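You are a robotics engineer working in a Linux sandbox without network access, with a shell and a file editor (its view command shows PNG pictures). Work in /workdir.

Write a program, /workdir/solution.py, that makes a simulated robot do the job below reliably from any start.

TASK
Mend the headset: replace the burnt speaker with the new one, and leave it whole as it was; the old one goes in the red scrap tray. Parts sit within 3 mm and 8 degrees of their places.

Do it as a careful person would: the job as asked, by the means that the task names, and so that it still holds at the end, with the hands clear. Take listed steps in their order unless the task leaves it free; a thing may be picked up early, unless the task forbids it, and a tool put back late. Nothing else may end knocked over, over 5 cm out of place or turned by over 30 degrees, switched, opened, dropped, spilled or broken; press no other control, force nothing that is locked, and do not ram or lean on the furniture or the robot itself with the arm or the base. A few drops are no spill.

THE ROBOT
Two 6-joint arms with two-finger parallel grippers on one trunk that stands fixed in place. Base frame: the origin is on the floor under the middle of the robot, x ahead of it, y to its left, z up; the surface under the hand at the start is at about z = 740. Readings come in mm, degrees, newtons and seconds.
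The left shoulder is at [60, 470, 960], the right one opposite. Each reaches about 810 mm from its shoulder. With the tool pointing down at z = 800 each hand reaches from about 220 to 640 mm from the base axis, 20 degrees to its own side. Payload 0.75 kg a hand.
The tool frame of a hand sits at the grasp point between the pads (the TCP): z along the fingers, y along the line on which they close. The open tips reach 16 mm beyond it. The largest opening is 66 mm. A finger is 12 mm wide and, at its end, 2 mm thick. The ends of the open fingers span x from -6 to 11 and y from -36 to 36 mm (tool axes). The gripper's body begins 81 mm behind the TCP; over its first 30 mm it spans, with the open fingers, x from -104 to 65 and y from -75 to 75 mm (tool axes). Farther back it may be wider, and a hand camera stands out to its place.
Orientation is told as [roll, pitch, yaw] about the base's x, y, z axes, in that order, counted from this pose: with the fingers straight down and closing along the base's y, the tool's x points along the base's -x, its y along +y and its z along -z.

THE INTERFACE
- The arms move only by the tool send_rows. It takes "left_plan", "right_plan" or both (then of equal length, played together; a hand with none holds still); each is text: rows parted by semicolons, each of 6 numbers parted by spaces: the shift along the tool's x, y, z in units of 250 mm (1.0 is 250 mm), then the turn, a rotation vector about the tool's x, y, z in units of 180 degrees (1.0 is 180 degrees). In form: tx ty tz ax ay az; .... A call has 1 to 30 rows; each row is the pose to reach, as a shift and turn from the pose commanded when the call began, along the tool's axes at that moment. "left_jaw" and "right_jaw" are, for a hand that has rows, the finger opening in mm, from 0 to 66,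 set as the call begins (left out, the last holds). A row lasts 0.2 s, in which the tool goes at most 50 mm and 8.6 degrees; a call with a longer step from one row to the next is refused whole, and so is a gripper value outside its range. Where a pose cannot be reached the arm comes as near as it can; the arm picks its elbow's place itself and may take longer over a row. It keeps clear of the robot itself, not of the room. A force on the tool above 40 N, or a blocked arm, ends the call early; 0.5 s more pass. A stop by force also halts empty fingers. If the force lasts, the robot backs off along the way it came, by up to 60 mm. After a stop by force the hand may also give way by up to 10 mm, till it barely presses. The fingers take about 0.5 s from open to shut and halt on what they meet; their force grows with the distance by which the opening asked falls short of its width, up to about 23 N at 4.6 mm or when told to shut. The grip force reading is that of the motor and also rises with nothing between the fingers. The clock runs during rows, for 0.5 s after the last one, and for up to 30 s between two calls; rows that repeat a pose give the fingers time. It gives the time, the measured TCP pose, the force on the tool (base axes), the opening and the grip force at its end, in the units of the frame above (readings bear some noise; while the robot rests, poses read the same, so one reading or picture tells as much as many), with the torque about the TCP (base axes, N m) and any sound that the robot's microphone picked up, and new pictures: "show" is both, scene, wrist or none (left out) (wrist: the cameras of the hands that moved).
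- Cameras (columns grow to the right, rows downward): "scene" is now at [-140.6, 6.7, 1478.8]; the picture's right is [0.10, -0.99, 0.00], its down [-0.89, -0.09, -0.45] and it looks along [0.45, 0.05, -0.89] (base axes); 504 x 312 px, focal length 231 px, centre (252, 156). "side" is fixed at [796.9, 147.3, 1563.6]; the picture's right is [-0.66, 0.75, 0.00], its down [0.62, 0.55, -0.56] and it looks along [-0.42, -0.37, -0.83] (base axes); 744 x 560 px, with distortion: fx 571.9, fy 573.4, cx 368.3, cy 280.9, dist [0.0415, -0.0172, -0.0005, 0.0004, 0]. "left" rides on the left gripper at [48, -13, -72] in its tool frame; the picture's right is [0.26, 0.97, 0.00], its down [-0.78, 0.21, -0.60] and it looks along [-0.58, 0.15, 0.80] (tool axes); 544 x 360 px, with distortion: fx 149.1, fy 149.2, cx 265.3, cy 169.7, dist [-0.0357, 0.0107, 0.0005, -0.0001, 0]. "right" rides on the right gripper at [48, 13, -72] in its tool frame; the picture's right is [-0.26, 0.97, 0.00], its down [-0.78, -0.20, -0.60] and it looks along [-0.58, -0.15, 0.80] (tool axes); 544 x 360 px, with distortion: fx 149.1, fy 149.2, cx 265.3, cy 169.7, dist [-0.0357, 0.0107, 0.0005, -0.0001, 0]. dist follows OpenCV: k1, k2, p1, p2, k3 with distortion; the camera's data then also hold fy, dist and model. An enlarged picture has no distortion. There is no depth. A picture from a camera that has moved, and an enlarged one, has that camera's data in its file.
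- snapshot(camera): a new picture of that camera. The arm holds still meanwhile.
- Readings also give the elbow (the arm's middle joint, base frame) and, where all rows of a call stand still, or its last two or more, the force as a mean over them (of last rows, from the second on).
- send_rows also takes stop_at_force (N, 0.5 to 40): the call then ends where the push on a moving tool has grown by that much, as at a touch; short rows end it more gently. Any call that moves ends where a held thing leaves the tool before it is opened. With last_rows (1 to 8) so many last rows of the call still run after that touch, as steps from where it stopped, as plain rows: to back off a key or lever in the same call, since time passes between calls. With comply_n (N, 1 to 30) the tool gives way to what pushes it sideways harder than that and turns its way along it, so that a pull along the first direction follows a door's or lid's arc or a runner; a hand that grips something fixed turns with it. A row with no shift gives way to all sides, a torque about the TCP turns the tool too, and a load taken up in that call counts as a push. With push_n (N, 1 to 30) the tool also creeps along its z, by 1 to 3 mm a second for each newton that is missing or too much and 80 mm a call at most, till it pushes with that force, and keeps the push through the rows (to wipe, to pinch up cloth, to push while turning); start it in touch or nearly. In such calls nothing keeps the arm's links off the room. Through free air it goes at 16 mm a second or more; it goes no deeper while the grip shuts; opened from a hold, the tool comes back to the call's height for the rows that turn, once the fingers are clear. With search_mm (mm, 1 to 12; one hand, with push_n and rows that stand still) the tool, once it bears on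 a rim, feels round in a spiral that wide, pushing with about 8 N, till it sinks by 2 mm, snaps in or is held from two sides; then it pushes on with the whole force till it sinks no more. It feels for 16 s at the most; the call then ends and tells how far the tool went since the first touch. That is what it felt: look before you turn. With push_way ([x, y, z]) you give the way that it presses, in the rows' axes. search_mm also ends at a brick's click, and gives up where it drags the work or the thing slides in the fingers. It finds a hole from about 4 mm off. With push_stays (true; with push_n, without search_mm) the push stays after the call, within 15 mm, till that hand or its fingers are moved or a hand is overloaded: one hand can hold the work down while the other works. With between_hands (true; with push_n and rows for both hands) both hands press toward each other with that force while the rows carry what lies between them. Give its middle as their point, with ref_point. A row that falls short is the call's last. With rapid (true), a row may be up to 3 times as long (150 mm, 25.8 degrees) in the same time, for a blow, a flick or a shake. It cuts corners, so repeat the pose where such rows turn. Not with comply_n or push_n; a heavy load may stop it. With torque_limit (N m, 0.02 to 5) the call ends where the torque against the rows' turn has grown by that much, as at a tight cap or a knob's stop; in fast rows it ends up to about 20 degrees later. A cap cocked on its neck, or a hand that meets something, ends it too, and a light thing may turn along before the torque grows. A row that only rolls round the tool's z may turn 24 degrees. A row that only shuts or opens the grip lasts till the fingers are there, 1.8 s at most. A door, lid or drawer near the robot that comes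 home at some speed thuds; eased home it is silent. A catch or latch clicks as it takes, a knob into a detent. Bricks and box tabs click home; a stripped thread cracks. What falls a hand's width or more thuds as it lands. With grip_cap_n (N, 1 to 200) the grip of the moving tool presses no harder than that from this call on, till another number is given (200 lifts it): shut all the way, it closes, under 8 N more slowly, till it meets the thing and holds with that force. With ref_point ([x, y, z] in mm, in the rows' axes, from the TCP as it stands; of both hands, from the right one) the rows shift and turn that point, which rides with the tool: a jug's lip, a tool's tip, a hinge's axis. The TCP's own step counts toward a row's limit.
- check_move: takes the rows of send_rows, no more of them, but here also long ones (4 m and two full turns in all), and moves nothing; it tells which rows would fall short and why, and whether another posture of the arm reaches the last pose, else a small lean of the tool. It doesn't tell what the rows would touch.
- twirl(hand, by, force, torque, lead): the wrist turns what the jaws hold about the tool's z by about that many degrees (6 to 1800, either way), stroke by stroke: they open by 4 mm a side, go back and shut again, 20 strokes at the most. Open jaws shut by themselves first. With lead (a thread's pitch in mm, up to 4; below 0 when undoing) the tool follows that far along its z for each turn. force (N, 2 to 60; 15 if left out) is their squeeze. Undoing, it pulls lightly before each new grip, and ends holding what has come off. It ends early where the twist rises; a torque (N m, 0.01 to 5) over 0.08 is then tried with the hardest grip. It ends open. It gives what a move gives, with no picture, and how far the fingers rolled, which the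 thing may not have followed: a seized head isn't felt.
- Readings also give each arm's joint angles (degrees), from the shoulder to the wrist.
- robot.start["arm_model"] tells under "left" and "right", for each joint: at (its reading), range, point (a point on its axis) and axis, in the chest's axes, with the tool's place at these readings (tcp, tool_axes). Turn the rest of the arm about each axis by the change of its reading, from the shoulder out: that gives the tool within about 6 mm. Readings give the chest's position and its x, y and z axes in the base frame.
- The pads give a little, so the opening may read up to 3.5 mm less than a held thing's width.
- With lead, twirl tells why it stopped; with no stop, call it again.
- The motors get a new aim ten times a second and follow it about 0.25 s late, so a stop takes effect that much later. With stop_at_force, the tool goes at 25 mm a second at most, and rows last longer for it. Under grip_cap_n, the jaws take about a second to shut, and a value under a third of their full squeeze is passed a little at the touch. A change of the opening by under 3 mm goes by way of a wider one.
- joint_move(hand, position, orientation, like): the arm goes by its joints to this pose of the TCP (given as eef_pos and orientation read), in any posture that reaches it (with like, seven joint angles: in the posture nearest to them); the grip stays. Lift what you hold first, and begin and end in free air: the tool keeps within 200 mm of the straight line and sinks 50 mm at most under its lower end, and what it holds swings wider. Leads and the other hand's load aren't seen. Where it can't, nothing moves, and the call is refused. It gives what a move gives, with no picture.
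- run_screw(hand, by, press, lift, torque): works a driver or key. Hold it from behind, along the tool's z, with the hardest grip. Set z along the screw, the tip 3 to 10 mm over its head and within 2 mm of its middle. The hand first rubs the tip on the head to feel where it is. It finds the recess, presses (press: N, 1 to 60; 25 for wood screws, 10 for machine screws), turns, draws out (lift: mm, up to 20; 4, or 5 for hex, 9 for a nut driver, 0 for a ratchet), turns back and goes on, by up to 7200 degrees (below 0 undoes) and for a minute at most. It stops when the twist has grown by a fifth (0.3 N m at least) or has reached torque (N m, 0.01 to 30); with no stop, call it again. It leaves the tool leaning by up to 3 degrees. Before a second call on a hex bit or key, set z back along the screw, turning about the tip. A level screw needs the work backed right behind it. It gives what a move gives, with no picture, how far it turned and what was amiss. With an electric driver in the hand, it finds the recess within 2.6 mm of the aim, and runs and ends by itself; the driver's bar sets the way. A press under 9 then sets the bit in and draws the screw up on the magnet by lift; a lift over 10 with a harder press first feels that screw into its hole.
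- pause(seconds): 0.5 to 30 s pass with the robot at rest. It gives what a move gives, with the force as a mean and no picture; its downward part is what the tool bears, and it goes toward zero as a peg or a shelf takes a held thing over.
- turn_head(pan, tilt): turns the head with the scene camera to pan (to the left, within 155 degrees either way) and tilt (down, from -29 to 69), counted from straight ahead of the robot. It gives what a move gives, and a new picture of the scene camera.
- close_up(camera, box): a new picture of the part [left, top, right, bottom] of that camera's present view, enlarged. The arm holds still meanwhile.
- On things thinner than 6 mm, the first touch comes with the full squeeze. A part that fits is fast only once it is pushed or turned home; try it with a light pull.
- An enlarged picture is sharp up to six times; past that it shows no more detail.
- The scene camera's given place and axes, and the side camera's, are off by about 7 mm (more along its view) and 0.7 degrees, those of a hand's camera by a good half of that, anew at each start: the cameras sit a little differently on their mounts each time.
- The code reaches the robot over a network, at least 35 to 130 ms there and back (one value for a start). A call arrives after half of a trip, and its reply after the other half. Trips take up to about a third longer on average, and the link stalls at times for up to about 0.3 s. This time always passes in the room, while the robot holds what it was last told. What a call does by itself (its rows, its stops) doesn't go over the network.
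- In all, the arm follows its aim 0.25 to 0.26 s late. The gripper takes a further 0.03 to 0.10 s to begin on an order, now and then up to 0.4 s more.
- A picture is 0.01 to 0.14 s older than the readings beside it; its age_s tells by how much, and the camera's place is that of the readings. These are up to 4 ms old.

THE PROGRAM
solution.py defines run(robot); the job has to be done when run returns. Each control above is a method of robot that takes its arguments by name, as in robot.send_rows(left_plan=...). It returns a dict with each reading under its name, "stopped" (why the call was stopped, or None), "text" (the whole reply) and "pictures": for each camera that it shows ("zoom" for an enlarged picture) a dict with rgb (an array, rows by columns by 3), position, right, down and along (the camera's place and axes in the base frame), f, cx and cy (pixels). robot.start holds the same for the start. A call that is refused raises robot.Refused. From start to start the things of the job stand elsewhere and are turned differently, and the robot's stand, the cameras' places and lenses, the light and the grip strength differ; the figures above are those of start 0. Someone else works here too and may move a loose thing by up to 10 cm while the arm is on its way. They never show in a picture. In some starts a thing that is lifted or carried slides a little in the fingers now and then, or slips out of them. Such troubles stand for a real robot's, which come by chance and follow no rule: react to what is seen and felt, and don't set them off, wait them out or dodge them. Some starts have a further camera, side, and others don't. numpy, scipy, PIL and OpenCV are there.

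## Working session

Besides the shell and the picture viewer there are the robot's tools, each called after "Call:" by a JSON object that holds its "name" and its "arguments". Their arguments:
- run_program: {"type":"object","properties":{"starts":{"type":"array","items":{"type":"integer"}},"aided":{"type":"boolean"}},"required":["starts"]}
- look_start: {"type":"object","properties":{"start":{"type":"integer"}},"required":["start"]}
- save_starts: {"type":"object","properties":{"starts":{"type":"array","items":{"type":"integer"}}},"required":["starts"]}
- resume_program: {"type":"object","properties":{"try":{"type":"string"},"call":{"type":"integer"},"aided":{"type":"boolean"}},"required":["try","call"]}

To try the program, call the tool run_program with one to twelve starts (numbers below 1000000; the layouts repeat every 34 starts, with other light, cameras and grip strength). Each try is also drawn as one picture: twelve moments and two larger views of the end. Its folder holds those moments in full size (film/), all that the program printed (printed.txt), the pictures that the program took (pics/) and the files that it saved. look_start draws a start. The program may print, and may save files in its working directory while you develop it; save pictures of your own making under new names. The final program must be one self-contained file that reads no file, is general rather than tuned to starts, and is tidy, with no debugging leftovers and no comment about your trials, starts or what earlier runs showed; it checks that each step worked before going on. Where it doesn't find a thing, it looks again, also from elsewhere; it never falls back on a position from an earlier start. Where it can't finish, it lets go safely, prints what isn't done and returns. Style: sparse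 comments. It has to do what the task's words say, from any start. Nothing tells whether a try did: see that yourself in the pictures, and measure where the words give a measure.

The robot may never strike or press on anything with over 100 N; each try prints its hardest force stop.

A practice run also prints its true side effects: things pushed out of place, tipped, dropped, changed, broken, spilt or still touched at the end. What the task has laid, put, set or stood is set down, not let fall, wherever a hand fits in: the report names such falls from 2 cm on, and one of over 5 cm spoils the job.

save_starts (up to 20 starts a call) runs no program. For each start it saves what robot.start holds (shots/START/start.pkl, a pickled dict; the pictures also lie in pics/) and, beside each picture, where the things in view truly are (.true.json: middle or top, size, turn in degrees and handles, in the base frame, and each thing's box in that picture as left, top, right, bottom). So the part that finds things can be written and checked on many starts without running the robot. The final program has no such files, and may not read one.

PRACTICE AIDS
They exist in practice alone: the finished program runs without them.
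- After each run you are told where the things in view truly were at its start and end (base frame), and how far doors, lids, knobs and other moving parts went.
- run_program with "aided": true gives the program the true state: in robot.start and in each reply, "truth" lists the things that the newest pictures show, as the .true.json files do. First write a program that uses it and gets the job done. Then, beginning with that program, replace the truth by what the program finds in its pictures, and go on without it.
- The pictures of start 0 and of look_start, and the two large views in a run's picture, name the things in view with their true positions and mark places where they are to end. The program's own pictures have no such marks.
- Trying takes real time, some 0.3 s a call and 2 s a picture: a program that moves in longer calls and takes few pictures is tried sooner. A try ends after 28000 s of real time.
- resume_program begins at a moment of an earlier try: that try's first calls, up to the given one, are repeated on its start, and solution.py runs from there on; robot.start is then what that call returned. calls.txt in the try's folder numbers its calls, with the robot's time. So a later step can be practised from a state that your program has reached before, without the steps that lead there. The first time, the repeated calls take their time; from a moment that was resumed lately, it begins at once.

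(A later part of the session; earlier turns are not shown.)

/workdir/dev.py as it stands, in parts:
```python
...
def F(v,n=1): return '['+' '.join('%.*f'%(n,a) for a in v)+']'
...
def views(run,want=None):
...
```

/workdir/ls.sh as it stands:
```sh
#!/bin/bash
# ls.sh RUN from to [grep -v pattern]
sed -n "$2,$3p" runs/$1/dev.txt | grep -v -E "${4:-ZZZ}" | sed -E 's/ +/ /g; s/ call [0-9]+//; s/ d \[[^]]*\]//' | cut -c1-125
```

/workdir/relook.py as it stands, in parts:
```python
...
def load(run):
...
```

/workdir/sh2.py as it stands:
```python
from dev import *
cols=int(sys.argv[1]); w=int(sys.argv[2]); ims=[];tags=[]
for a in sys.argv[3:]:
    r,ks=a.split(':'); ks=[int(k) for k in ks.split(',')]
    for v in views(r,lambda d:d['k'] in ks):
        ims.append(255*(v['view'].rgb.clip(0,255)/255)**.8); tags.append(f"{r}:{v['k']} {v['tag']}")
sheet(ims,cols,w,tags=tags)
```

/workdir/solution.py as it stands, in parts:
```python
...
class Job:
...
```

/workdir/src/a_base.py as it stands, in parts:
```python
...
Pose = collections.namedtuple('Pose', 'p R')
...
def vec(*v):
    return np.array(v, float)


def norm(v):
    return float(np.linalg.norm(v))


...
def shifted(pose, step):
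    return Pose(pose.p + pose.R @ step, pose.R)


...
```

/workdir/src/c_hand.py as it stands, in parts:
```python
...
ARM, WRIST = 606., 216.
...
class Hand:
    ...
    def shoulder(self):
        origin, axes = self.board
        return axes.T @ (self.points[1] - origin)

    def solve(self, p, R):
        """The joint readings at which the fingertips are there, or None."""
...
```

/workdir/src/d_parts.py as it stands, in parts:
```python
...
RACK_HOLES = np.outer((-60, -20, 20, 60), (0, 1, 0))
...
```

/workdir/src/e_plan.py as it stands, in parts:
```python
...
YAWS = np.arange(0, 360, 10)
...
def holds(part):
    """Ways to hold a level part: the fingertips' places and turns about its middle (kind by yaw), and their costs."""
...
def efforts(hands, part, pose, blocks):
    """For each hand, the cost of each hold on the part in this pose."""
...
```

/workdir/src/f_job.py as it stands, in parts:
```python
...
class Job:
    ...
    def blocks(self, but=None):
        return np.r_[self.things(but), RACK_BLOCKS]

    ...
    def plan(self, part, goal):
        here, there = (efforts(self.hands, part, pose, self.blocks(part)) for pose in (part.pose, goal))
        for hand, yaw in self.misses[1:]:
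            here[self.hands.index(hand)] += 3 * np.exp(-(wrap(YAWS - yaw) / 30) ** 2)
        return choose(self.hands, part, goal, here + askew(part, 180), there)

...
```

```bash
cd /workdir && ./ls.sh 058_start306 1135 1185 "ZZZ"; echo; ./ls.sh 058_start302 440 572 " go |glide|search|zoom"
```

```text
 737.2 r glide [1.8 -0.1 -3.8] miss [-1.7 -1.6 -1.4] at [-0.5 -0.5 784.1] 
 738.0 r go [-0.4 6.8 805.5] miss [-1.2 -0.8 -4.2] 
 738.9 r go [0.3 4.2 796.5] miss [-1.1 -0.5 -3.0] 
 739.7 r glide [1.5 -1.2 -3.0] miss [-1.5 0.2 -0.5] at [-0.7 2.7 790.0] 
 740.5 r glide [1.9 -1.6 -4.5] miss [0.8 -0.7 0.3] at [1.9 0.4 785.8] 
 741.3 r glide [0.0 0.0 -2.9] miss [-0.0 0.0 -0.4] at [1.9 0.4 782.5] 
 742.1 r glide [0.0 0.0 -2.7] miss [0.3 0.0 0.2] at [2.2 0.4 780.0] 
 742.9 r glide [0.0 0.0 -3.0] miss [0.1 0.1 -0.0] at [2.3 0.5 777.0] 
 742.9 lowered, short -0.0
 745.5 grip 0 -> 45.4
 747.2 r go [1.5 1.0 780.4] miss [-0.9 -0.6 -2.6] 
 748.0 r go [1.5 1.0 785.4] miss [-1.3 -0.8 -3.4] 
 748.8 r go [1.5 1.0 791.4] miss [-0.7 -0.3 -2.6] 
 748.8 SET_DOWN
 749.6 r go [0.8 0.7 795.7] miss [0.3 0.4 -0.4] 
 751.1 r go [-80.7 -78.1 795.7] miss [0.7 -0.1 2.2] 
 752.0 r go [-80.7 -78.1 772.6] miss [-0.0 -0.9 -0.1] 
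 752.0 look #162 0.96 jump [-0.3 0.1 -1.3]
 752.0 zoom #163
 752.0 fit GASKET [-81.3 -79.2 771.4] t[1.0 -1.3] y-4.4 q0.80
 752.0 held [0.3 0.0 -0.3] up 2 [-81.3 -79.2 771.4] t[1.0 -1.3] y-4.4 TRUE [-80 -78 772] t1 y-98.0
 753.4 INJECT gasket [-81.3 -72.9 770.9] t[-0.1 -0.0] y-4.4
 758.4 r go [-81.1 -71.8 771.2] miss [0.1 0.8 -1.0] 
 759.2 r go [-81.0 -74.2 764.2] miss [-0.5 -0.2 0.1] 
 760.0 r glide [0.7 -3.3 -5.1] miss [-0.5 -0.4 -0.3] at [-81.3 -78.2 758.9] 
 760.8 r glide [0.0 0.0 -2.9] miss [-0.1 -0.4 -0.6] at [-81.4 -78.6 755.4] 
 761.6 r glide [0.0 0.0 -2.7] miss [0.2 0.1 0.8] at [-81.2 -78.5 753.5] 
 762.4 r glide [0.0 0.0 -3.1] miss [-0.1 -0.1 0.8] at [-81.4 -78.6 751.2] 
 763.2 r glide [0.0 0.0 -2.0] miss [0.1 0.0 1.9] at [-81.3 -78.6 751.1] 
 764.0 r glide [-3.1 -3.5 -1.9] miss [3.2 3.5 1.9] at [-81.2 -78.6 751.1] LOADED
 764.0 raised Lost a part is not in the fingers, or not where it was thought to be
 770.2 grip 57 -> 20.9
 772.1 r go [-86.5 -74.1 835.0] miss [-0.1 0.6 1.9] 
 778.3 grip 66 -> 21.8
 778.3 LOCATE ['gasket']
 779.8 r go [-116.1 -83.7 835.0] miss [-0.1 -0.3 2.8] 
 779.8 look #164 0.90 jump [-0.1 0.9 0.3]
 779.8 search [3 -1 776]0.56 [-6 -9 785]0.42 [27 -148 756]0.33 [-35 -21 770]0.31
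 779.8 zoom #165
 779.8 match GASKET [-5.6 -2.3 781.6] t[1.4 -1.1] y-4.5 q0.35
 779.8 hunt None
 782.5 r go [-52.7 -98.9 835.0] miss [1.2 -2.3 -0.7] 
 782.5 look #166 0.93 jump [0.4 0.7 0.6]
 782.5 search [-130 59 750]0.31 [10 -147 757]0.28 [-31 -89 755]0.24 [41 -48 756]0.23
 782.5 hunt None
 785.0 r go [-88.7 -44.6 835.0] miss [-2.0 0.6 -1.2] 
 785.0 look #167 1.00 jump [0.3 -0.4 0.4]
 785.0 search [-56 -21 784]0.42 [-53 -13 777]0.40 [-21 11 775]0.31 [-47 -12 770]0.28
 785.0 hunt None
 787.2 r go [-99.4 -108.8 835.0] miss [1.7 -0.0 2.1] 
 787.2 look #168 1.00 jump [-0.5 1.3 0.1]

 289.9 INSERT
 291.8 INJECT pin [62.9 34.4 805.7] t[0.6 0.2] y1.1
 295.7 raised Lost a part is not in the fingers, or not where it was thought to be
 297.3 grip 18 -> 18.1
 300.8 grip 66 -> 66.0
 300.8 LOCATE ['pin']
 302.4 look #59 0.98 jump [1.1 0.4 0.9]
 302.4 fit RACK_TOP [133.8 116.5 765.1] t[0.6 -0.3] y0.4 q0.61
 302.4 hole filled False
 302.4 measure False [134.2 56.5 764.5] t[0.6 -0.3] y0.4 TRUE [134 97 762] t0 y-29.0
 302.4 fit PLATE [-0.0 1.0 777.5] t[1.1 -0.5] y-0.4 q0.86
 302.4 fit PIN[0:2] [-23.5 26.0 771.8] t[0.2 -4.8] y-0.3 q0.31
 302.4 standing False unknown
 302.4 match PIN [154.0 -66.7 786.6] t[3.9 6.9] y0.4 q0.43
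 302.4 match LYING_PIN [131.4 -56.7 800.3] t[-10.2 -7.8] y124.5 q0.46
 302.4 match FLIPPED_PIN [174.2 -105.4 750.3] t[-10.7 -7.9] y0.4 q0.00
 302.4 match PIN [20.9 74.3 781.2] t[0.3 10.6] y175.3 q0.00
 302.4 match LYING_PIN [22.0 75.3 780.7] t[4.2 13.9] y171.1 q0.44
 302.4 match FLIPPED_PIN [20.9 74.3 781.2] t[0.3 10.6] y175.3 q0.00
 302.4 match PIN [-35.0 -100.0 760.0] t[-4.3 -0.8] y0.4 q0.00
 302.4 match LYING_PIN [-27.0 -97.6 759.7] t[-4.9 -1.5] y35.2 q0.45
 302.4 match FLIPPED_PIN [-35.0 -100.0 760.0] t[-4.3 -0.8] y0.4 q0.00
 302.4 match PIN [-24.4 35.3 754.5] t[-2.9 -3.4] y63.8 q0.38
 302.4 match LYING_PIN [-25.9 34.3 756.7] t[4.5 -6.2] y-143.3 q0.47
 302.4 match FLIPPED_PIN [-27.0 35.4 757.2] t[1.7 0.3] y63.8 q0.00
 302.4 hunt None
 337.4 look #66 1.00 jump [-0.1 0.2 0.2]
 337.4 fit PLATE [-0.4 0.5 777.6] t[0.7 -0.1] y-0.4 q0.82
 337.4 fit PIN[0:2] [-24.1 23.1 779.1] t[9.3 12.8] y-0.5 q0.27
 337.4 standing False unknown
 337.4 match PIN [56.0 15.9 773.7] t[-12.8 -0.3] y0.4 q0.67
 337.4 match LYING_PIN [66.4 11.9 759.0] t[-2.7 3.2] y3.6 q0.90
 337.4 match FLIPPED_PIN [63.0 12.6 760.3] t[-13.0 -5.3] y0.4 q0.00
 337.4 hunt ('LYING_PIN', '[66.4 11.9 759.0] t[-2.7 3.2] y3.6 TRUE [62 12 755] t90 y95.0')
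 337.4 RIGHT [66.4 11.9 759.0] t[-2.7 3.2] y3.6 TRUE [62 12 755] t90 y95.0
 337.4 PICK ['pin']
 337.4 plan left cost 235.9 yaw -48 lean 20 off [-0.1 -0.1 -2.5] goal [-11.0 162.0 755.5]
 337.4 raised Trouble no hand gets at the pin
 337.4 raised Trouble no hand gets at the pin
 373.9 grip 66 -> 66.0
 373.9 LOCATE ['pin']
 375.7 look #69 1.00 jump [0.5 0.0 0.2]
 375.7 fit RACK_TOP [133.9 116.3 764.6] t[0.6 -0.7] y0.5 q0.59
 375.7 hole filled False
 375.7 measure False [134.4 56.3 764.0] t[0.6 -0.7] y0.5 TRUE [134 97 762] t0 y-29.0
 375.7 fit PLATE [-0.4 0.8 777.8] t[1.0 -0.5] y-0.3 q0.89
 375.7 fit PIN[0:2] [-24.5 26.0 778.7] t[3.3 -4.2] y-0.3 q0.30
 375.7 standing False unknown
 375.7 match PIN [50.7 26.1 792.8] t[-13.7 0.1] y0.5 q0.52
 375.7 match LYING_PIN [66.8 11.6 758.1] t[0.2 1.1] y4.1 q0.94
 375.7 match FLIPPED_PIN [67.5 11.8 758.1] t[-18.0 -7.7] y-0.6 q0.44
 375.7 hunt ('LYING_PIN', '[66.8 11.6 758.1] t[0.2 1.1] y4.1 TRUE [62 12 755] t90 y95.0')
 375.7 RIGHT [66.8 11.6 758.1] t[0.2 1.1] y4.1 TRUE [62 12 755] t90 y95.0
 375.7 PICK ['pin']
 375.7 plan left cost 262.3 yaw 120 lean -23 off [2.1 1.3 -2.3] goal [-11.0 162.0 755.5]
 375.7 raised Trouble no hand gets at the pin
 375.7 raised Trouble no hand gets at the pin
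 413.0 grip 66 -> 66.0
 413.0 LOCATE ['pin']
 414.7 look #73 1.00 jump [-0.0 -0.1 0.2]
 414.7 fit RACK_TOP [134.4 116.2 764.1] t[0.6 -0.9] y0.4 q0.65
 414.7 hole filled False
 414.7 measure False [134.8 56.2 763.4] t[0.6 -0.9] y0.4 TRUE [62 12 755] t90 y95.0
 414.7 fit PLATE [-0.2 1.0 777.7] t[1.2 -0.5] y-0.3 q0.88
 414.7 fit PIN[0:2] [-24.5 25.9 777.3] t[-4.5 -0.0] y-0.3 q0.25
 414.7 standing False unknown
 414.7 match PIN [56.5 24.1 779.7] t[-13.9 2.8] y6.8 q0.50
 414.7 match LYING_PIN [66.9 12.2 757.9] t[0.3 0.7] y4.1 q0.94
 414.7 match FLIPPED_PIN [68.9 10.9 755.0] t[-2.3 -15.2] y7.0 q0.52
 414.7 hunt ('LYING_PIN', '[66.9 12.2 757.9] t[0.3 0.7] y4.1 TRUE [62 12 755] t90 y95.0')
 414.7 RIGHT [66.9 12.2 757.9] t[0.3 0.7] y4.1 TRUE [62 12 755] t90 y95.0
 414.7 PICK ['pin']
 414.7 plan left cost 252.9 yaw 120 lean -23 off [2.1 1.3 -2.3] goal [-11.0 162.0 755.5]
 414.7 raised Trouble no hand gets at the pin
 414.7 raised Trouble no hand gets at the pin
 451.1 grip 66 -> 66.0
 451.1 LOCATE ['pin']
 452.8 look #77 0.98 jump [0.8 0.0 0.8]
 452.8 fit PLATE [-0.6 0.5 777.6] t[0.7 -0.2] y-0.5 q0.81
 452.8 fit PIN[0:2] [-24.0 23.1 779.4] t[11.8 8.2] y-0.5 q0.26
 452.8 standing False unknown
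 452.8 match PIN [42.4 21.1 796.8] t[-8.3 3.1] y0.4 q0.59
 452.8 match LYING_PIN [66.9 11.4 757.5] t[-0.8 3.0] y3.7 q0.89
 452.8 match FLIPPED_PIN [62.9 12.5 760.4] t[-11.4 -4.8] y0.4 q0.00
 452.8 hunt ('LYING_PIN', '[66.9 11.4 757.5] t[-0.8 3.0] y3.7 TRUE [62 12 755] t90 y95.0')
 452.8 RIGHT [66.9 11.4 757.5] t[-0.8 3.0] y3.7 TRUE [62 12 755] t90 y95.0
```

```bash
cd /workdir && ./ls.sh 058_start272 500 640 " go |glide|search|FLIPPED|match PIN" | head -90; grep -n "zoom #" runs/058_start302/dev.txt | sed -n 52,62p
```

```text
 310.4 grip 15 -> 14.6
 312.8 zoom #62
 312.8 fit RACK_TOP [132.9 115.0 765.2] t[0.4 -0.5] y0.4 q0.82
 312.8 hole filled True
 312.8 measure True [133.0 95.0 765.0] t[0.4 -0.5] y0.4 TRUE [134 97 762] t0 y-67.0
 312.8 === CARRY pin
 312.8 PICK ['pin']
 312.8 raised Trouble no hand gets at the pin
 317.7 grip 66 -> 65.9
 317.7 look #63 0.80 jump [0.1 -0.1 1.3]
 317.7 PICK ['pin']
 317.7 raised Trouble no hand gets at the pin
 322.1 grip 66 -> 65.9
 322.1 LOCATE ['pin']
 324.4 look #64 1.00 jump [0.0 1.2 -2.6]
 324.4 zoom #65
 324.4 fit RACK_TOP [133.1 115.5 765.2] t[0.0 -0.7] y-0.0 q0.77
 324.4 hole filled False
 324.4 measure False [133.1 135.5 765.2] t[0.0 -0.7] y-0.0 TRUE [134 97 762] t0 y-67.0
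 324.4 zoom #66
 324.4 fit PLATE [0.3 0.4 776.9] t[0.3 -0.3] y-1.2 q0.84
 324.4 fit PIN[0:2] [21.5 -23.4 777.6] t[1.6 -4.8] y-1.2 q0.63
 324.4 standing True loose
 324.4 PICK ['pin']
 324.4 plan left cost 8.0 yaw -53 lean 34 off [2.6 -3.6 3.8] goal [133.1 135.5 765.2]
 331.0 look #67 1.00 jump [0.4 -0.4 0.9]
 334.4 grip 18 -> 17.7
 334.4 look #68 0.97 jump [-0.5 -1.5 -1.0]
 334.4 zoom #69
 334.4 fit PLATE [1.0 0.5 776.2] t[0.5 0.0] y-1.4 q0.92
 334.4 fit PIN[0:2] [23.3 -22.9 774.0] t[-6.1 -8.3] y-1.3 q0.68
 334.4 measure True [23.3 -22.9 774.0] t[-6.1 -8.3] y-1.3 TRUE [24 -22 771] t0 y-91.0
 334.4 plan left cost 9.1 yaw -51 lean 34 off [2.3 -3.0 4.4] goal [133.1 135.5 765.2]
 336.4 look #70 0.97 jump [0.3 -0.5 0.6]
 336.4 zoom #71
 336.4 fit PLATE [0.8 0.2 776.4] t[0.8 0.1] y-1.4 q0.93
 336.4 fit PIN[0:2] [22.9 -23.2 774.2] t[-7.6 -6.6] y-1.3 q0.64
 336.4 measure True [22.9 -23.2 774.2] t[-7.6 -6.6] y-1.3 TRUE [24 -22 771] t0 y-91.0
 336.4 CLOSE_IN
 338.8 zoom #72
 338.8 fit PLATE [0.7 0.2 776.0] t[0.6 0.0] y-1.4 q0.95
 338.8 fit PIN[0:2] [22.8 -23.2 773.7] t[-7.5 -6.7] y-1.3 q0.56
 338.8 zoom #73
 338.8 measure True [21.7 -22.2 774.8] t[-5.8 -4.6] y-1.3 TRUE [24 -22 771] t0 y-91.0
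 341.4 zoom #74
 341.4 fit PLATE [0.8 0.2 776.1] t[0.7 0.1] y-1.4 q0.94
 341.4 fit PIN[0:2] [23.0 -23.3 773.9] t[-7.9 -7.4] y-1.3 q0.64
 341.4 measure True [23.0 -23.3 773.9] t[-7.9 -7.4] y-1.3 TRUE [24 -22 771] t0 y-91.0
 343.6 zoom #75
 343.6 fit PLATE [0.8 0.1 776.2] t[0.7 -0.0] y-1.4 q0.95
 343.6 fit PIN[0:2] [22.6 -23.0 774.1] t[-6.5 -6.8] y-1.3 q0.66
 343.6 measure True [22.6 -23.0 774.1] t[-6.5 -6.8] y-1.3 TRUE [24 -22 771] t0 y-91.0
 345.7 zoom #76
 345.7 fit PLATE [0.8 0.2 776.2] t[0.5 -0.1] y-1.4 q0.97
 345.7 fit PIN[0:2] [23.2 -23.1 772.8] t[1.2 -1.6] y-1.4 q0.70
 345.7 measure True [23.2 -23.1 772.8] t[1.2 -1.6] y-1.4 TRUE [24 -22 771] t0 y-91.0
 348.1 zoom #77
 348.1 fit PLATE [0.6 0.2 776.2] t[0.7 0.0] y-1.4 q0.95
 348.1 fit PIN[0:2] [22.8 -23.2 773.7] t[-6.0 -7.1] y-1.3 q0.63
 348.1 measure True [22.8 -23.2 773.7] t[-6.0 -7.1] y-1.3 TRUE [24 -22 771] t0 y-91.0
 350.1 zoom #78
 350.1 fit PLATE [0.8 0.3 776.1] t[0.5 -0.0] y-1.4 q0.96
 350.1 fit PIN[0:2] [23.0 -23.2 773.4] t[-5.8 -6.7] y-1.4 q0.65
 350.1 measure True [23.0 -23.2 773.4] t[-5.8 -6.7] y-1.4 TRUE [24 -22 771] t0 y-91.0
 353.0 lowered, short -0.7
 353.0 zoom #79
 353.0 fit PLATE [0.8 0.0 776.1] t[0.5 -0.0] y-1.4 q0.98
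 353.0 fit PIN[0:2] [23.4 -23.7 772.5] t[0.7 -0.5] y-1.4 q0.71
 353.0 measure True [23.4 -23.7 772.5] t[0.7 -0.5] y-1.4 TRUE [24 -22 771] t0 y-91.0
 356.0 grip 0 -> 7.7
 358.0 grip 0 -> 7.6
 358.0 work 1 11
 365.9 work -> False
 367.5 raised Lost a part is not in the fingers, or not where it was thought to be
 368.9 grip 18 -> 18.5
 372.4 grip 66 -> 66.0
 372.4 LOCATE ['pin']
 373.9 look #80 0.96 jump [-1.3 3.6 1.3]
 373.9 zoom #81
 373.9 fit PLATE [1.7 2.5 780.0] t[1.9 0.4] y-4.0 q0.91
 373.9 fit PIN[0:2] [22.7 -21.7 777.6] t[-6.3 -6.2] y-3.9 q0.64
 373.9 standing True loose
 373.9 PICK ['pin']
 373.9 plan left cost 8.3 yaw -50 lean 33 off [2.5 -3.0 4.3] goal [133.1 135.5 765.2]
 379.6 grip 18 -> 18.3
 379.6 look #82 0.97 jump [0.3 -0.7 -0.2]
 379.6 zoom #83
 379.6 fit PLATE [2.1 1.6 778.9] t[2.0 0.4] y-4.2 q0.95
 379.6 fit PIN[0:2] [23.1 -22.8 776.3] t[-5.0 -5.4] y-4.1 q0.62
 379.6 measure True [23.1 -22.8 776.3] t[-5.0 -5.4] y-4.1 TRUE [24 -22 774] t3 y-92.0
533: 414.7   zoom #74 call 339
537: 414.7   zoom #75 call 340
544: 414.7   zoom #76 call 341
560: 452.8   zoom #78 call 347
567: 452.8   zoom #79 call 348
583: 491.0   zoom #81 call 355
587: 491.0   zoom #82 call 356
594: 491.0   zoom #83 call 357
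598: 491.0   zoom #84 call 358
602: 491.0   zoom #85 call 359
618: 539.5   zoom #87 call 366
```

```bash
cd /workdir && grep -n -E "INJECT|CARRY|plan |hunt|raised|TROUBLE|!!" runs/058_start272/dev.txt | sed -E 's/ +/ /g' | cut -c1-150 | head -70; python3 sh2.py 3 544 058_start272:63,64,80 058_start302:69,71,75
```

```text
8: 5.0 hunt None
17: 5.0 hunt ('SPEAKER', '[-127.5 50.0 749.5] t[3.0 -16.9] y-1.0 TRUE [-125 52 753] t37 y-30.0')
18: 5.0 === CARRY ear pad call 9
20: 5.0 plan right cost 1.3 yaw 40 lean 12 off [23.1 -27.6 2.7] goal [-61.0 112.0 764.0]
48: 33.3 !! heard: pop
62: 40.0 INJECT ear pad [-62.2 115.1 773.7] t[0.0 -0.1] y0.0
68: 47.3 !! stopped (right hand): the held thing left the tool; the commanded pose is now the measured one 
76: 51.3 === CARRY dust screen call 54
78: 51.3 plan right cost 1.6 yaw 70 lean 4 off [0.0 0.0 -1.6] goal [79.0 -68.0 754.5]
98: 65.2 !! heard: pop
102: 66.8 INJECT dust screen [-0.2 -1.1 782.6] t[-0.7 0.2] y0.2
126: 83.0 === CARRY pin call 89
128: 83.0 plan right cost 25.4 yaw 50 lean 23 off [2.0 2.3 3.7] goal [134.4 56.3 763.3]
173: 115.5 !! heard: pop
211: 135.1 === CARRY pin call 144
213: 135.1 plan left cost 1.4 yaw -50 lean 20 off [-0.0 -0.0 3.7] goal [132.5 174.1 765.3]
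268: 175.0 raised Lost a part is not in the fingers, or not where it was thought to be
274: 180.2 plan left cost 1.4 yaw -50 lean 19 off [0.0 -0.0 3.7] goal [132.5 174.1 765.3]
322: 208.7 raised Lost a part is not in the fingers, or not where it was thought to be
328: 214.7 plan left cost 1.4 yaw -50 lean 19 off [-0.0 -0.1 3.7] goal [132.5 174.1 765.3]
368: 237.6 !! heard: pop
414: 261.4 === CARRY pin call 281
416: 261.4 plan right cost 48.1 yaw 20 lean 33 off [-1.4 -0.6 3.7] goal [133.8 97.1 765.6]
462: 290.7 !! heard: pop
507: 312.8 === CARRY pin call 339
509: 312.8 raised Trouble no hand gets at the pin
514: 317.7 raised Trouble no hand gets at the pin
530: 324.4 plan left cost 8.0 yaw -53 lean 34 off [2.6 -3.6 3.8] goal [133.1 135.5 765.2]
542: 334.4 plan left cost 9.1 yaw -51 lean 34 off [2.3 -3.0 4.4] goal [133.1 135.5 765.2]
611: 367.5 raised Lost a part is not in the fingers, or not where it was thought to be
623: 373.9 plan left cost 8.3 yaw -50 lean 33 off [2.5 -3.0 4.3] goal [133.1 135.5 765.2]
669: 402.7 raised Lost a part is not in the fingers, or not where it was thought to be
699: 409.1 hunt ('PIN', '[114.0 62.4 780.0] t[1.3 -1.7] y-62.8 TRUE [134 57 762] t0 y-107.0')
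701: 409.1 plan left cost 3.7 yaw -51 lean 28 off [0.9 -1.2 3.7] goal [133.1 135.5 765.2]
708: 442.7 raised Lost a part is not in the fingers, or not where it was thought to be
725: 449.9 plan left cost 7.8 yaw -52 lean 34 off [2.3 -3.0 4.4] goal [132.8 136.2 765.0]
778: 472.0 raised Lost a part is not in the fingers, or not where it was thought to be
789: 477.3 plan left cost 10.2 yaw -49 lean 36 off [2.4 -2.7 4.5] goal [132.8 136.2 765.0]
852: 512.5 !! heard: pop
934: 556.5 raised Trouble no hand gets at the pin
935: 556.5 raised Trouble no hand gets at the pin
936: 556.5 TROUBLE no hand gets at the pin
```

View /workdir/pics/m1.png

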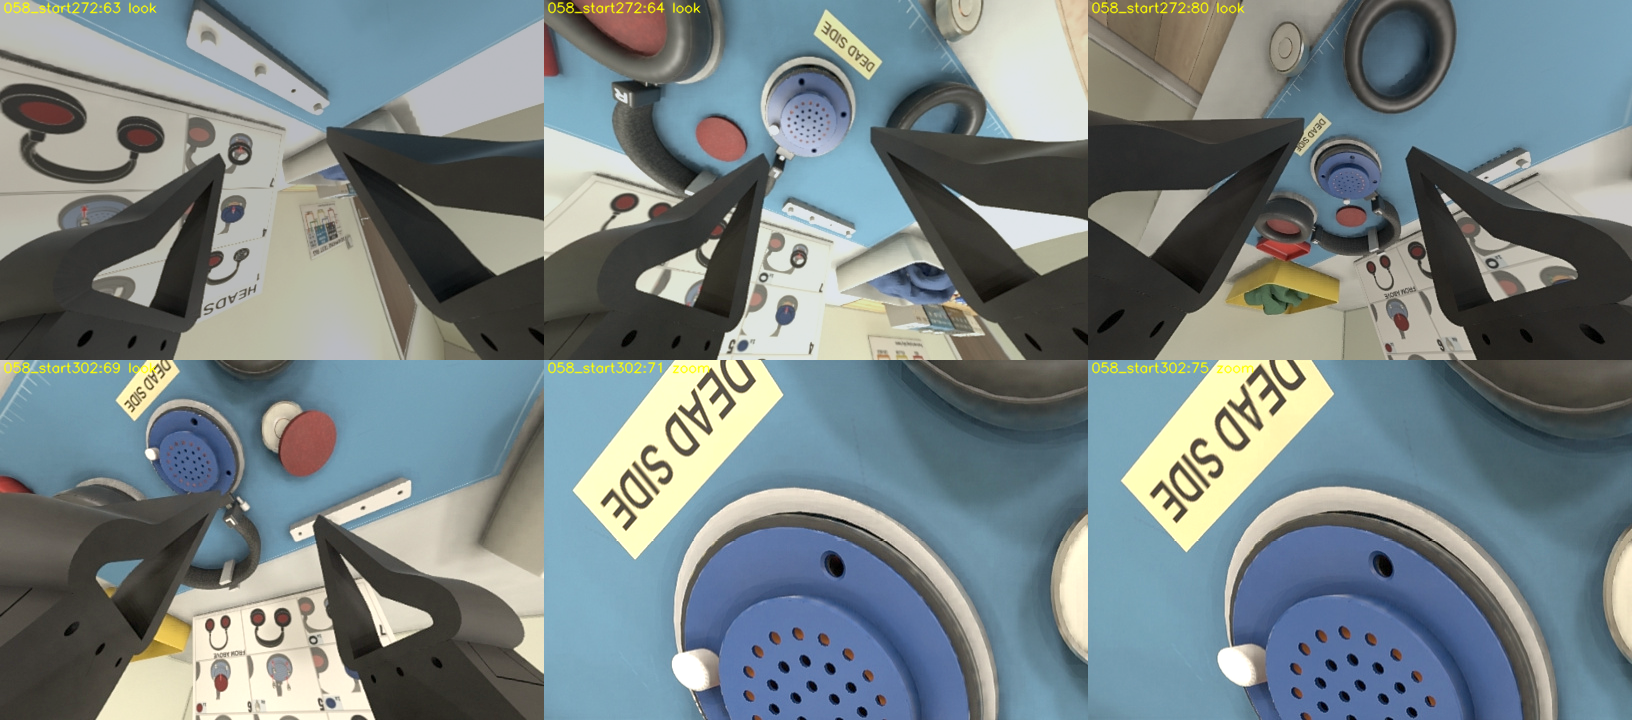

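```bash
cd /workdir && ./ls.sh 058_start272 645 936 "search|FLIPPED|match PIN|zoom|fit PLATE|glide" | cut -c1-110
```

```text
 386.8 lowered, short -1.5
 386.8 fit PIN[0:2] [23.4 -23.0 775.3] t[-3.3 -6.3] y-4.1 q0.64
 386.8 measure True [23.4 -23.0 775.3] t[-3.3 -6.3] y-4.1 TRUE [24 -22 773] t3 y-92.0
 389.3 grip 0 -> 7.8
 391.3 grip 0 -> 7.6
 391.3 work 1 12
 392.1 l go [24.8 -25.7 779.0] miss [-0.1 -0.0 -1.6] f-1.0 F[3 -3 -3]
 392.9 l go [24.8 -25.7 779.2] miss [-0.1 0.2 -1.2] f-2.6 F[2 -2 -3]
 393.7 l go [24.8 -25.7 779.8] miss [-0.0 0.0 -0.6] f-3.8 F[-2 2 -4]
 394.5 l go [24.8 -25.7 781.0] miss [-0.1 -0.1 -1.3] f-4.4 F[-0 1 -4]
 395.3 l go [24.8 -25.7 781.5] miss [-0.0 -0.3 -0.1] f-5.7 F[-2 2 -5]
 396.1 l go [24.8 -25.7 783.2] miss [-0.1 -0.6 -0.9] f-5.8 F[-3 3 -5]
 396.9 l go [24.8 -25.7 784.1] miss [0.4 -1.0 -2.1] f-6.7 F[3 -6 -5]
 397.7 l go [24.8 -25.7 783.8] miss [0.3 -1.0 -1.4] f-8.8 F[-1 1 -5]
 398.5 l go [24.8 -25.7 784.2] miss [0.2 -1.3 -1.4] f-10.2 F[1 -2 -6]
 399.3 l go [24.8 -25.7 784.6] miss [1.2 -3.4 -0.4] f-11.6 F[3 -5 -10]
 400.1 l go [24.8 -25.7 786.0] miss [1.8 -3.7 -1.8] f-11.9 F[4 -8 -8]
 401.1 l go [24.8 -25.7 784.2] miss [1.2 -0.3 -0.5] f0.0 
 401.1 work -> False
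 402.7 l go [24.8 -25.7 778.2] miss [0.8 -0.2 3.4] 
 402.7 raised Lost a part is not in the fingers, or not where it was thought to be
 404.1 grip 18 -> 18.0
 405.8 l go [24.9 -25.3 835.0] miss [-0.1 -0.5 -0.6] 
 407.6 grip 66 -> 65.4
 407.6 LOCATE ['pin']
 409.1 l go [-16.9 86.0 835.0] miss [0.4 0.2 -1.4] 
 409.1 look #87 0.97 jump [0.2 0.9 1.4]
 409.1 fit PIN[0:2] [23.5 -20.7 778.2] t[-9.9 -6.1] y-4.1 q0.62
 409.1 standing False unknown
 409.1 match LYING_PIN [20.6 -15.6 787.3] t[1.7 7.7] y-61.0 q0.56
 409.1 match LYING_PIN [84.0 -190.7 754.3] t[6.0 1.1] y122.0 q0.50
 409.1 match LYING_PIN [90.5 -24.9 756.7] t[3.0 -1.5] y65.4 q0.00
 409.1 match LYING_PIN [128.1 51.8 767.5] t[0.5 -1.7] y2.7 q0.43
 409.1 hunt ('PIN', '[114.0 62.4 780.0] t[1.3 -1.7] y-62.8 TRUE [134 57 762] t0 y-107.0')
 409.1 PICK ['pin']
 409.1 plan left cost 3.7 yaw -51 lean 28 off [0.9 -1.2 3.7] goal [133.1 135.5 765.2]
 440.1 l go [119.4 63.7 813.2] miss [0.7 1.4 -0.5] 
 442.7 grip 18 -> 17.9
 442.7 look #93 0.97 jump [-0.4 -1.0 1.3]
 442.7 measure False [114.0 62.4 780.0] t[1.3 -1.7] y-62.8 TRUE [134 57 762] t0 y-107.0
 442.7 raised Lost a part is not in the fingers, or not where it was thought to be
 445.4 l go [118.3 63.6 835.0] miss [-0.2 0.2 -1.8] 
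 446.9 grip 66 -> 65.6
 446.9 LOCATE ['pin']
 448.1 l go [26.3 50.3 835.0] miss [-2.2 -6.6 4.0] 
 449.1 l go [-62.3 55.3 835.0] miss [-4.1 -3.2 0.2] 
 449.9 l go [-62.3 55.3 835.0] miss [-0.2 -2.0 1.8] 
 449.9 look #95 0.97 jump [0.6 0.8 -0.4]
 449.9 fit RACK_TOP [132.8 116.2 764.9] t[0.1 -0.6] y0.2 q0.68
 449.9 hole filled False
 449.9 measure False [132.8 136.2 765.0] t[0.1 -0.6] y0.2 TRUE [134 97 762] t0 y-67.0
 449.9 fit PIN[0:2] [22.7 -21.2 778.1] t[-5.7 -9.0] y-4.0 q0.66
 449.9 standing True loose
 449.9 PICK ['pin']
 449.9 plan left cost 7.8 yaw -52 lean 34 off [2.3 -3.0 4.4] goal [132.8 136.2 765.0]
 452.9 l go [30.1 -23.0 811.8] miss [-0.4 1.1 -0.1] 
 455.5 grip 18 -> 17.6
 455.5 look #98 0.97 jump [-0.0 -0.7 -0.4]
 455.5 fit PIN[0:2] [23.0 -22.5 777.0] t[-6.7 -7.0] y-4.2 q0.70
 455.5 measure True [23.0 -22.5 777.0] t[-6.7 -7.0] y-4.2 TRUE [24 -22 774] t1 y-84.0
 455.5 CLOSE_IN
 457.0 l go [30.5 -24.1 810.6] miss [0.4 0.3 -0.0] 
 457.8 l go [28.2 -24.7 801.6] miss [1.0 0.4 1.0] 
 457.8 fit PIN[0:2] [23.0 -22.2 777.1] t[-7.1 -7.3] y-4.2 q0.69
 457.8 measure True [23.0 -22.2 777.1] t[-7.1 -7.3] y-4.2 TRUE [24 -22 774] t1 y-84.0
 459.9 fit PIN[0:2] [23.5 -22.5 775.5] t[0.6 -0.1] y-4.3 q0.71
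 459.9 measure True [23.5 -22.5 775.5] t[0.6 -0.1] y-4.3 TRUE [24 -22 774] t1 y-84.0
 461.5 l go [31.5 -24.7 808.5] miss [1.8 0.5 0.5] 
 462.4 l go [29.2 -25.3 799.5] miss [0.1 -0.5 1.1] 
 462.4 fit PIN[0:2] [23.1 -22.4 776.9] t[-4.1 -5.3] y-4.2 q0.69
 462.4 measure True [23.1 -22.4 776.9] t[-4.1 -5.3] y-4.2 TRUE [24 -22 774] t1 y-84.0
 464.6 fit PIN[0:2] [23.1 -22.1 776.6] t[-1.7 -4.7] y-4.2 q0.75
 464.6 measure True [23.1 -22.1 776.6] t[-1.7 -4.7] y-4.2 TRUE [24 -22 774] t1 y-84.0
 466.1 l go [30.8 -24.1 809.9] miss [0.2 0.6 -0.4] 
 466.9 l go [28.4 -24.7 800.9] miss [-0.6 1.7 -3.7] 
 466.9 fit PIN[0:2] [23.1 -22.5 776.5] t[-1.1 -2.5] y-4.2 q0.75
 466.9 measure True [23.1 -22.5 776.5] t[-1.1 -2.5] y-4.2 TRUE [24 -22 774] t1 y-84.0
 469.1 fit PIN[0:2] [22.9 -22.1 776.8] t[-0.6 -4.2] y-4.2 q0.78
 469.1 measure True [22.9 -22.1 776.8] t[-0.6 -4.2] y-4.2 TRUE [24 -22 774] t1 y-84.0
 472.0 lowered, short -5.0
 472.0 fit PIN[0:2] [23.5 -22.9 775.3] t[-5.9 -7.6] y-4.4 q0.71
 472.0 measure True [23.5 -22.9 775.3] t[-5.9 -7.6] y-4.4 TRUE [24 -22 773] t0 y-84.0
 472.0 raised Lost a part is not in the fingers, or not where it was thought to be
 474.2 l go [24.2 -24.7 835.0] miss [0.5 -2.1 4.1] 
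 476.0 grip 66 -> 65.5
 476.0 LOCATE ['pin']
 477.3 l go [-31.6 75.3 835.0] miss [2.0 -1.3 0.9] 
 477.3 look #107 0.96 jump [-0.5 1.2 1.0]
 477.3 fit PIN[0:2] [22.7 -20.8 778.0] t[-9.7 -7.0] y-4.3 q0.69
 477.3 standing True loose
 477.3 PICK ['pin']
 477.3 plan left cost 10.2 yaw -49 lean 36 off [2.4 -2.7 4.5] goal [132.8 136.2 765.0]
 480.3 l go [30.4 -22.5 811.7] miss [0.4 0.2 0.1] 
 483.1 grip 18 -> 17.6
 483.1 look #109 1.00 jump [-0.4 -0.9 -0.1]
 483.1 fit PIN[0:2] [22.7 -22.4 776.2] t[-6.5 -5.7] y-4.4 q0.67
 483.1 measure True [22.7 -22.4 776.2] t[-6.5 -5.7] y-4.4 TRUE [24 -22 773] t0 y-84.0
 483.1 CLOSE_IN
 484.7 l go [30.2 -23.9 809.8] miss [0.1 -0.3 0.3] 
 485.5 l go [27.9 -24.6 800.8] miss [0.5 -0.5 2.4] 
 485.5 fit PIN[0:2] [22.8 -22.4 776.9] t[-8.5 -8.3] y-4.4 q0.72
 485.5 measure True [22.8 -22.4 776.9] t[-8.5 -8.3] y-4.4 TRUE [24 -22 773] t0 y-84.0
 486.9 l go [30.2 -23.8 810.6] miss [0.9 -0.6 0.9] 
 487.7 l go [27.9 -24.5 801.6] miss [0.6 -0.5 2.3] 
 487.7 fit PIN[0:2] [22.7 -22.1 776.9] t[-9.3 -9.1] y-4.4 q0.69
 487.7 measure True [22.7 -22.1 776.9] t[-9.3 -9.1] y-4.4 TRUE [24 -22 773] t0 y-84.0
 489.8 fit PIN[0:2] [23.2 -22.7 775.0] t[0.6 -0.7] y-4.5 q0.73
 489.8 measure True [23.2 -22.7 775.0] t[0.6 -0.7] y-4.5 TRUE [24 -22 773] t0 y-84.0
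 491.4 l go [31.1 -24.8 808.1] miss [0.3 1.0 0.1] 
 492.2 l go [28.9 -25.4 799.1] miss [1.7 -2.8 5.8] 
 492.2 fit PIN[0:2] [22.7 -22.3 776.1] t[-3.1 -3.8] y-4.4 q0.70
 492.2 measure True [22.7 -22.3 776.1] t[-3.1 -3.8] y-4.4 TRUE [24 -22 773] t0 y-84.0
 494.4 fit PIN[0:2] [22.7 -22.2 775.6] t[-1.8 -5.3] y-4.5 q0.73
 494.4 measure True [22.7 -22.2 775.6] t[-1.8 -5.3] y-4.5 TRUE [24 -22 773] t0 y-84.0
 497.9 lowered, short 0.3
 497.9 fit PIN[0:2] [23.0 -22.5 775.9] t[-6.7 -6.5] y-4.4 q0.71
 497.9 measure True [23.0 -22.5 775.9] t[-6.7 -6.5] y-4.4 TRUE [24 -22 773] t0 y-84.0
 500.2 grip 0 -> 7.7
 502.2 grip 0 -> 7.7
 502.2 work 1 15
 503.0 l go [24.8 -25.1 780.0] miss [-0.2 0.0 -1.6] f-1.0 F[3 -4 -4]
 503.8 l go [24.8 -25.1 780.2] miss [-0.2 0.2 -1.1] f-2.6 F[1 -2 -4]
 504.6 l go [24.8 -25.1 780.9] miss [-0.1 -0.2 -1.0] f-3.7 F[-1 2 -4]
 505.4 l go [24.8 -25.1 781.7] miss [-0.1 -0.6 -1.3] f-4.7 F[-2 0 -4]
 506.2 l go [24.8 -25.1 782.2] miss [-0.2 -0.5 -0.8] f-6.0 F[-1 -1 -4]
 507.0 l go [24.8 -25.1 783.2] miss [0.3 -0.9 -0.3] f-6.8 F[1 0 -5]
 507.8 l go [24.8 -25.1 784.8] miss [0.5 -1.8 -1.5] f-7.1 F[3 -4 -7]
 508.6 l go [24.8 -25.1 785.1] miss [0.5 -1.7 -1.5] f-8.6 F[4 -6 -7]
 509.3 l go [24.8 -25.1 785.4] miss [0.4 -1.6 -1.5] f-10.1 F[-1 2 -7]
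 510.1 l go [24.8 -25.1 785.7] miss [1.2 -3.0 -0.3] f-11.6 F[1 -2 -9]
 510.9 l go [24.8 -25.1 787.2] miss [1.3 -3.2 -1.4] f-11.8 F[-1 0 -8]
 511.7 l go [24.8 -25.1 787.6] miss [1.5 -3.2 -1.4] f-13.2 F[-0 1 -10]
 512.5 !! heard: pop
 512.5 l go [24.8 -25.1 788.0] miss [3.1 -5.1 1.8] f-14.6 F[2 -2 -6]
 513.3 l go [24.8 -25.1 789.9] miss [1.2 -0.5 8.7] f0.0 
 513.3 work -> True
 514.9 l go [26.0 -25.6 803.6] miss [-0.2 -0.3 0.6] 
 514.9 INSERT
 515.8 l go [25.7 -25.9 818.2] miss [-0.1 0.9 -2.8] 
 516.7 l go [90.7 52.2 818.2] miss [9.3 8.2 -1.3] 
 517.7 l go [139.9 136.4 818.2] miss [7.2 8.8 -0.2] 
 518.5 l go [139.9 136.4 799.5] miss [-0.9 -0.2 0.4] 
 518.5 look #117 0.96 jump [0.1 1.2 0.9]
 518.5 fit HELD_PIN [136.3 139.8 803.4] t[13.1 15.2] y-40.0 q0.72
 518.5 fit HELD_PIN [137.0 139.3 803.1] t[18.0 21.9] y-40.1 q0.97
 518.5 held [6.3 0.0 0.6] up 51 [134.8 141.1 797.8] t[18.0 21.9] y5.9 TRUE [136 141 795] t27 y-74.0
 518.5 fit RACK_TOP [133.5 116.9 765.3] t[-0.2 -0.3] y-0.1 q0.69
 521.2 l go [141.4 133.1 802.8] miss [0.7 0.5 0.8] 
 521.2 EASED
 521.2 look #119 0.92 jump [0.2 1.0 -0.7]
 521.2 held [6.5 -0.0 0.4] up 50 [140.7 138.8 798.2] t[7.2 2.3] y-23.9 TRUE [141 138 796] t8 y-101.0
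 521.2 fit RACK_TOP [134.1 117.2 764.5] t[0.0 -0.1] y0.1 q0.80
 521.2 SWING
 523.5 l go [153.4 172.7 800.7] miss [-2.5 -2.7 -0.2] 
 525.0 l go [196.4 230.3 800.7] miss [-0.3 0.1 -0.1] 
 525.9 l go [196.4 230.3 780.0] miss [0.3 -0.5 1.1] 
 525.9 look #121 1.00 jump [0.8 -0.8 0.8]
 525.9 held [6.6 0.1 0.6] up 52 [191.7 229.1 778.5] t[0.2 27.5] y45.7 TRUE [192 229 776] t26 y-34.0
 525.9 CLOSE_IN
 527.2 l go [195.6 230.1 779.7] miss [-0.5 -0.4 -0.7] 
 528.1 l go [193.7 228.7 770.7] miss [-0.0 0.2 0.1] 
 531.0 grip 0 -> 7.7
 531.0 held [6.5 0.2 0.8] up 52 [184.9 226.8 755.8] t[0.0 28.0] y46.1 TRUE [185 227 753] t26 y-34.0
 532.8 grip 0 -> 7.7
 533.6 l go [194.6 227.0 758.4] miss [-2.1 -1.0 -0.3] 
 535.3 l go [192.5 226.0 780.1] miss [1.1 0.0 1.2] 
 535.3 held [6.5 0.1 0.9] up 52 [188.6 225.5 780.4] t[-0.0 27.8] y46.1 TRUE [189 226 777] t26 y-34.0
 535.3 swung
 535.3 PARTIAL 51.93961277057085
 535.3 INSERT
 536.5 l go [194.1 225.3 798.1] miss [-0.9 0.3 -2.0] 
 538.1 l go [141.1 137.7 802.9] miss [0.0 -0.8 1.2] 
 538.1 look #125 0.89 jump [-2.4 -0.8 0.8]
 538.1 held [6.6 0.0 0.7] up 50 [135.3 139.0 800.0] t[5.7 6.9] y6.5 TRUE [137 139 797] t9 y-71.0
 538.1 fit RACK_TOP [132.4 116.8 765.6] t[0.0 -0.0] y0.1 q0.78
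 539.9 l go [137.5 144.0 803.7] miss [0.3 0.6 -0.2] 
 541.2 l go [140.3 133.5 803.7] miss [0.2 0.5 -0.7] 
 541.2 EASED
 541.2 look #127 0.92 jump [1.4 1.1 -1.0]
 541.2 held [6.7 0.0 0.6] up 50 [140.4 139.3 796.9] t[5.5 1.6] y-23.4 TRUE [141 138 795] t6 y-101.0
 541.2 fit RACK_TOP [133.9 117.7 764.7] t[0.1 0.0] y0.2 q0.79
 541.2 SET_DOWN
 543.0 l go [55.3 111.9 798.0] miss [-2.8 -2.2 0.3] 
 544.4 l go [13.5 137.0 798.0] miss [-1.2 -1.1 0.1] 
 545.2 l go [13.5 137.0 781.1] miss [-0.2 -1.6 1.0] 
 545.2 look #129 1.00 jump [0.3 -0.0 -1.4]
 545.2 held [6.9 0.1 0.5] up 51 [9.0 140.6 780.2] t[38.0 34.1] y-2.0 TRUE [10 140 779] t50 y-91.0
 546.6 l go [18.1 138.2 778.2] miss [0.0 -1.1 0.9] 
 547.4 l go [16.2 137.7 771.2] miss [0.1 -0.9 2.1] 
 552.5 lowered, short 1.5
 554.9 grip 15 -> 14.7
 555.7 l go [12.2 137.9 760.9] miss [-0.1 0.2 0.8] 
 556.5 l go [12.2 137.9 775.7] miss [1.1 -1.1 1.6] 
 556.5 measure True [8.2 142.8 756.9] t[43.8 33.5] y1.5 TRUE [8 142 755] t90 y-138.0
 556.5 PICK ['pin']
 556.5 raised Trouble no hand gets at the pin
 556.5 raised Trouble no hand gets at the pin
 556.5 TROUBLE no hand gets at the pin
```

Call:
{"name": "save_starts", "arguments": {"starts": [272]}}

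```text
shots/272: start.pkl, pics/000_scene.true.json, pics/000_right.true.json, pics/000_left.true.json, pics/000_side.true.json
```

```bash
cd /workdir && cat t_plan.py | head -50; cat tplan.py | head -40
```

```text
from dev import *
import json
for k in range(34):
    st=pickle.load(open('shots/%d/start.pkl'%k,'rb'))
    T={}
    for f in glob.glob('shots/%d/pics/*.true.json'%k):
        d=json.load(open(f)); d=d if isinstance(d,list) else d.get('things',d)
        for t in d:
            if 'centre' in t: T[t['name']]=t
    if 'new speaker' not in T: print(k,'unseen'); continue
    pads=T['black ear pad']; C=np.array(pads['centre'])*[1,1,0]; n=T['new speaker']
    if n.get('tilt',0)<5 and n['centre'][2]>755: continue
    class Rb: start=st
    j=S.Job(Rb)
    for h in j.hands: h.board=S.Pose(C,np.eye(3))
    for p in j.parts: p.where='unknown'
    P=np.array(n['centre'])-C; out=abs(P[:2]-S.BOARD_MIDDLE[:2])-S.BOARD_SIZE/2; a=out.argmax()
    ax=np.cross(S.UP,np.eye(3)[a]*np.sign(P[a]-S.BOARD_MIDDLE[a]))
    j.new.pose=S.Pose(P,S.rot(ax*n.get('tilt',0))); j.new.where='loose'
    s=''
    for i in range(4):
        g=j.plan(j.new,j.seat(j.new)); p,R=S.compose(j.new.pose,S.inverse(g.held))
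        s+=' | %s %.1f yaw %.0f lean %.0f'%(g.hand.side[0],g.cost,S.bearing(-R[:,0]),np.degrees(np.arcsin(-R[2,0])))
        j.misses+=[(g.hand,S.bearing(-R[:,0]))]*(1+(i==0))
    print(k,n['centre'],n.get('tilt'),s)
from dev import *
from S import *
import time
class Rb: pass
for k,C in ((2,(423,20)),(0,(423,-80)),(11,(423,-30)),(1,(373,-30)),(18,(323,20))):
    r=Rb(); r.start=pickle.load(open(f'shots/{k}/start.pkl','rb')); j=Job(r)
    import json
    T={t['name']:t for f in glob.glob(f'shots/{k}/pics/*.true.json') for t in json.load(open(f))['things']}; C=vec(*C,0)
    for h in j.hands: h.board=Pose(C,np.eye(3))
    j.tray=vec(*T['red scrap tray']['centre'])-C-5*UP; j.new.pose=list(resting(vec(*T['new speaker']['centre'])-C,14))[-1 if T['new speaker']['tilt']>20 else 0]; j.new.where='loose'
    print('layout',k)
    def show(part,goal,where):
        t=time.time(); g=j.plan(part,goal); p,R=compose(part.pose,inverse(g.held))
        print('  %-13s %-5s cost %5.1f yaw %4.0f lean %3.0f turn %4.0f'%(part.name,g.hand.side,g.cost,bearing(-R[:,0]),np.degrees(np.arcsin(-R[2,0])),g.turn),F(p-part.pose.p),F(goal.p,0),'reach %.0f'%norm(p-R[:,2]*216-g.hand.shoulder()),'%.1fs'%(time.time()-t))
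        part.pose,part.where=goal,where
    j.carry=lambda part,goal_of,finish: show(part,goal_of(),'loose')
    j.lay_aside(j.pad); j.lay_aside(j.screen); t=time.time(); j.rack_pins(); print('  %.1fs'%(time.time()-t)); j.lay_aside(j.plate); j.lay_aside(j.gasket); j.scrap(j.old); j.put_back(j.new)
```

```bash
cd /workdir && cat > t_far.py <<'E'
from dev import *
from S import *
class Rb: pass
r=Rb(); r.start=pickle.load(open('shots/272/start.pkl','rb')); j=Job(r)
V=views('058_start272',lambda d:d['k'] in (36,63))
C=vec(423,-80,0)
for h in j.hands: h.board=Pose(C,np.eye(3))
for d in V:
    h=j.hands[d['side']=='right']; h.error=d['error']; h.q=d['q']; print(d['side'],F(d['error']),F(h.pose().p),F(d['pose'].p))
j.pad.where=j.screen.where='unknown'
def best(cost,hand,pose,pin):
    p,R,_=holds(pin); out=[]
    for i in np.argsort(cost,axis=None)[:400]:
        kind,k=np.unravel_index(i,cost.shape); q=hand.solve(p[kind,k]+pose.p,R[kind,k])
        if q is not None: return '%.1f(%.1f) yaw %d lean %.0f elbow %.0f reach %.0f'%(cost[kind,k],cost.min(),YAWS[k],np.degrees(np.arcsin(-R[kind,k][2,0])),q[2],norm(p[kind,k]+pose.p-R[kind,k][:,2]*WRIST-hand.shoulder()))
    return 'none(%.1f)'%cost.min()
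for pin in j.pins:
    e=efforts(j.hands,pin,pin.pose,j.blocks(pin)); print('pin',F(pin.pose.p),[best(e[i],j.hands[i],pin.pose,pin) for i in (0,1)])
for k in range(4):
    pose=shifted(j.rack,RACK_HOLES[k]); e=efforts(j.hands,pin,pose,j.blocks(pin)); print('slot',F(pose.p),[best(e[i],j.hands[i],pose,pin) for i in (0,1)])
for pin in j.pins:
    s=''
    for k in range(4):
        g=j.plan(pin,shifted(j.rack,RACK_HOLES[k])); s+=' %s %5.1f'%(g.hand.side[0] if g.hand else '-',g.cost)
    print(F(pin.pose.p),s)
E
python3 t_far.py
```

```text
left [-0.8 -0.3 0.1 0.8 0.5 0.6 -7.0 10.6 -0.0] [-21.5 40.4 801.7] [-18.4 25.8 801.7]
right [0.9 -0.8 0.9 -1.6 1.8 -1.5 7.8 12.8 1.1] [127.9 107.5 835.5] [131.5 91.7 835.5]
pin [23.0 23.0 769.5] ['47.8(25.7) yaw 260 lean 36 elbow 40 reach 572', '1.4(1.4) yaw 50 lean 12 elbow 74 reach 524']
pin [-23.0 23.0 769.5] ['1.2(1.2) yaw 310 lean 24 elbow 58 reach 540', '2.0(2.0) yaw 320 lean 16 elbow 71 reach 539']
pin [-23.0 -23.0 769.5] ['174.6(138.8) yaw 340 lean 36 elbow 39 reach 573', '0.9(0.9) yaw 50 lean 16 elbow 100 reach 440']
pin [23.0 -23.0 769.5] ['8.4(8.4) yaw 310 lean 36 elbow 41 reach 569', '1.9(1.9) yaw 130 lean 16 elbow 73 reach 533']
slot [134.4 56.3 763.3] ['none(8.9)', '3.3(3.3) yaw 40 lean 32 elbow 62 reach 556']
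slot [134.4 96.3 763.3] ['3.8(3.8) yaw 320 lean 32 elbow 47 reach 560', '7.8(7.8) yaw 40 lean 36 elbow 55 reach 571']
slot [134.4 136.3 763.3] ['1.2(1.2) yaw 320 lean 28 elbow 54 reach 547', '41.0(41.0) yaw 50 lean 36 elbow 40 reach 596']
slot [134.4 176.3 763.3] ['0.3(0.3) yaw 320 lean 24 elbow 60 reach 536', 'none(141.8)']
[23.0 23.0 769.5]  r   9.9 r  20.0 l  54.5 l  54.5
[-23.0 23.0 769.5]  r   7.1 l   6.0 l   2.9 l   1.7
[-23.0 -23.0 769.5]  r   9.7 r  16.7 r  50.6 -   inf
[23.0 -23.0 769.5]  r   7.0 r  13.2 l  14.1 l  14.2
```

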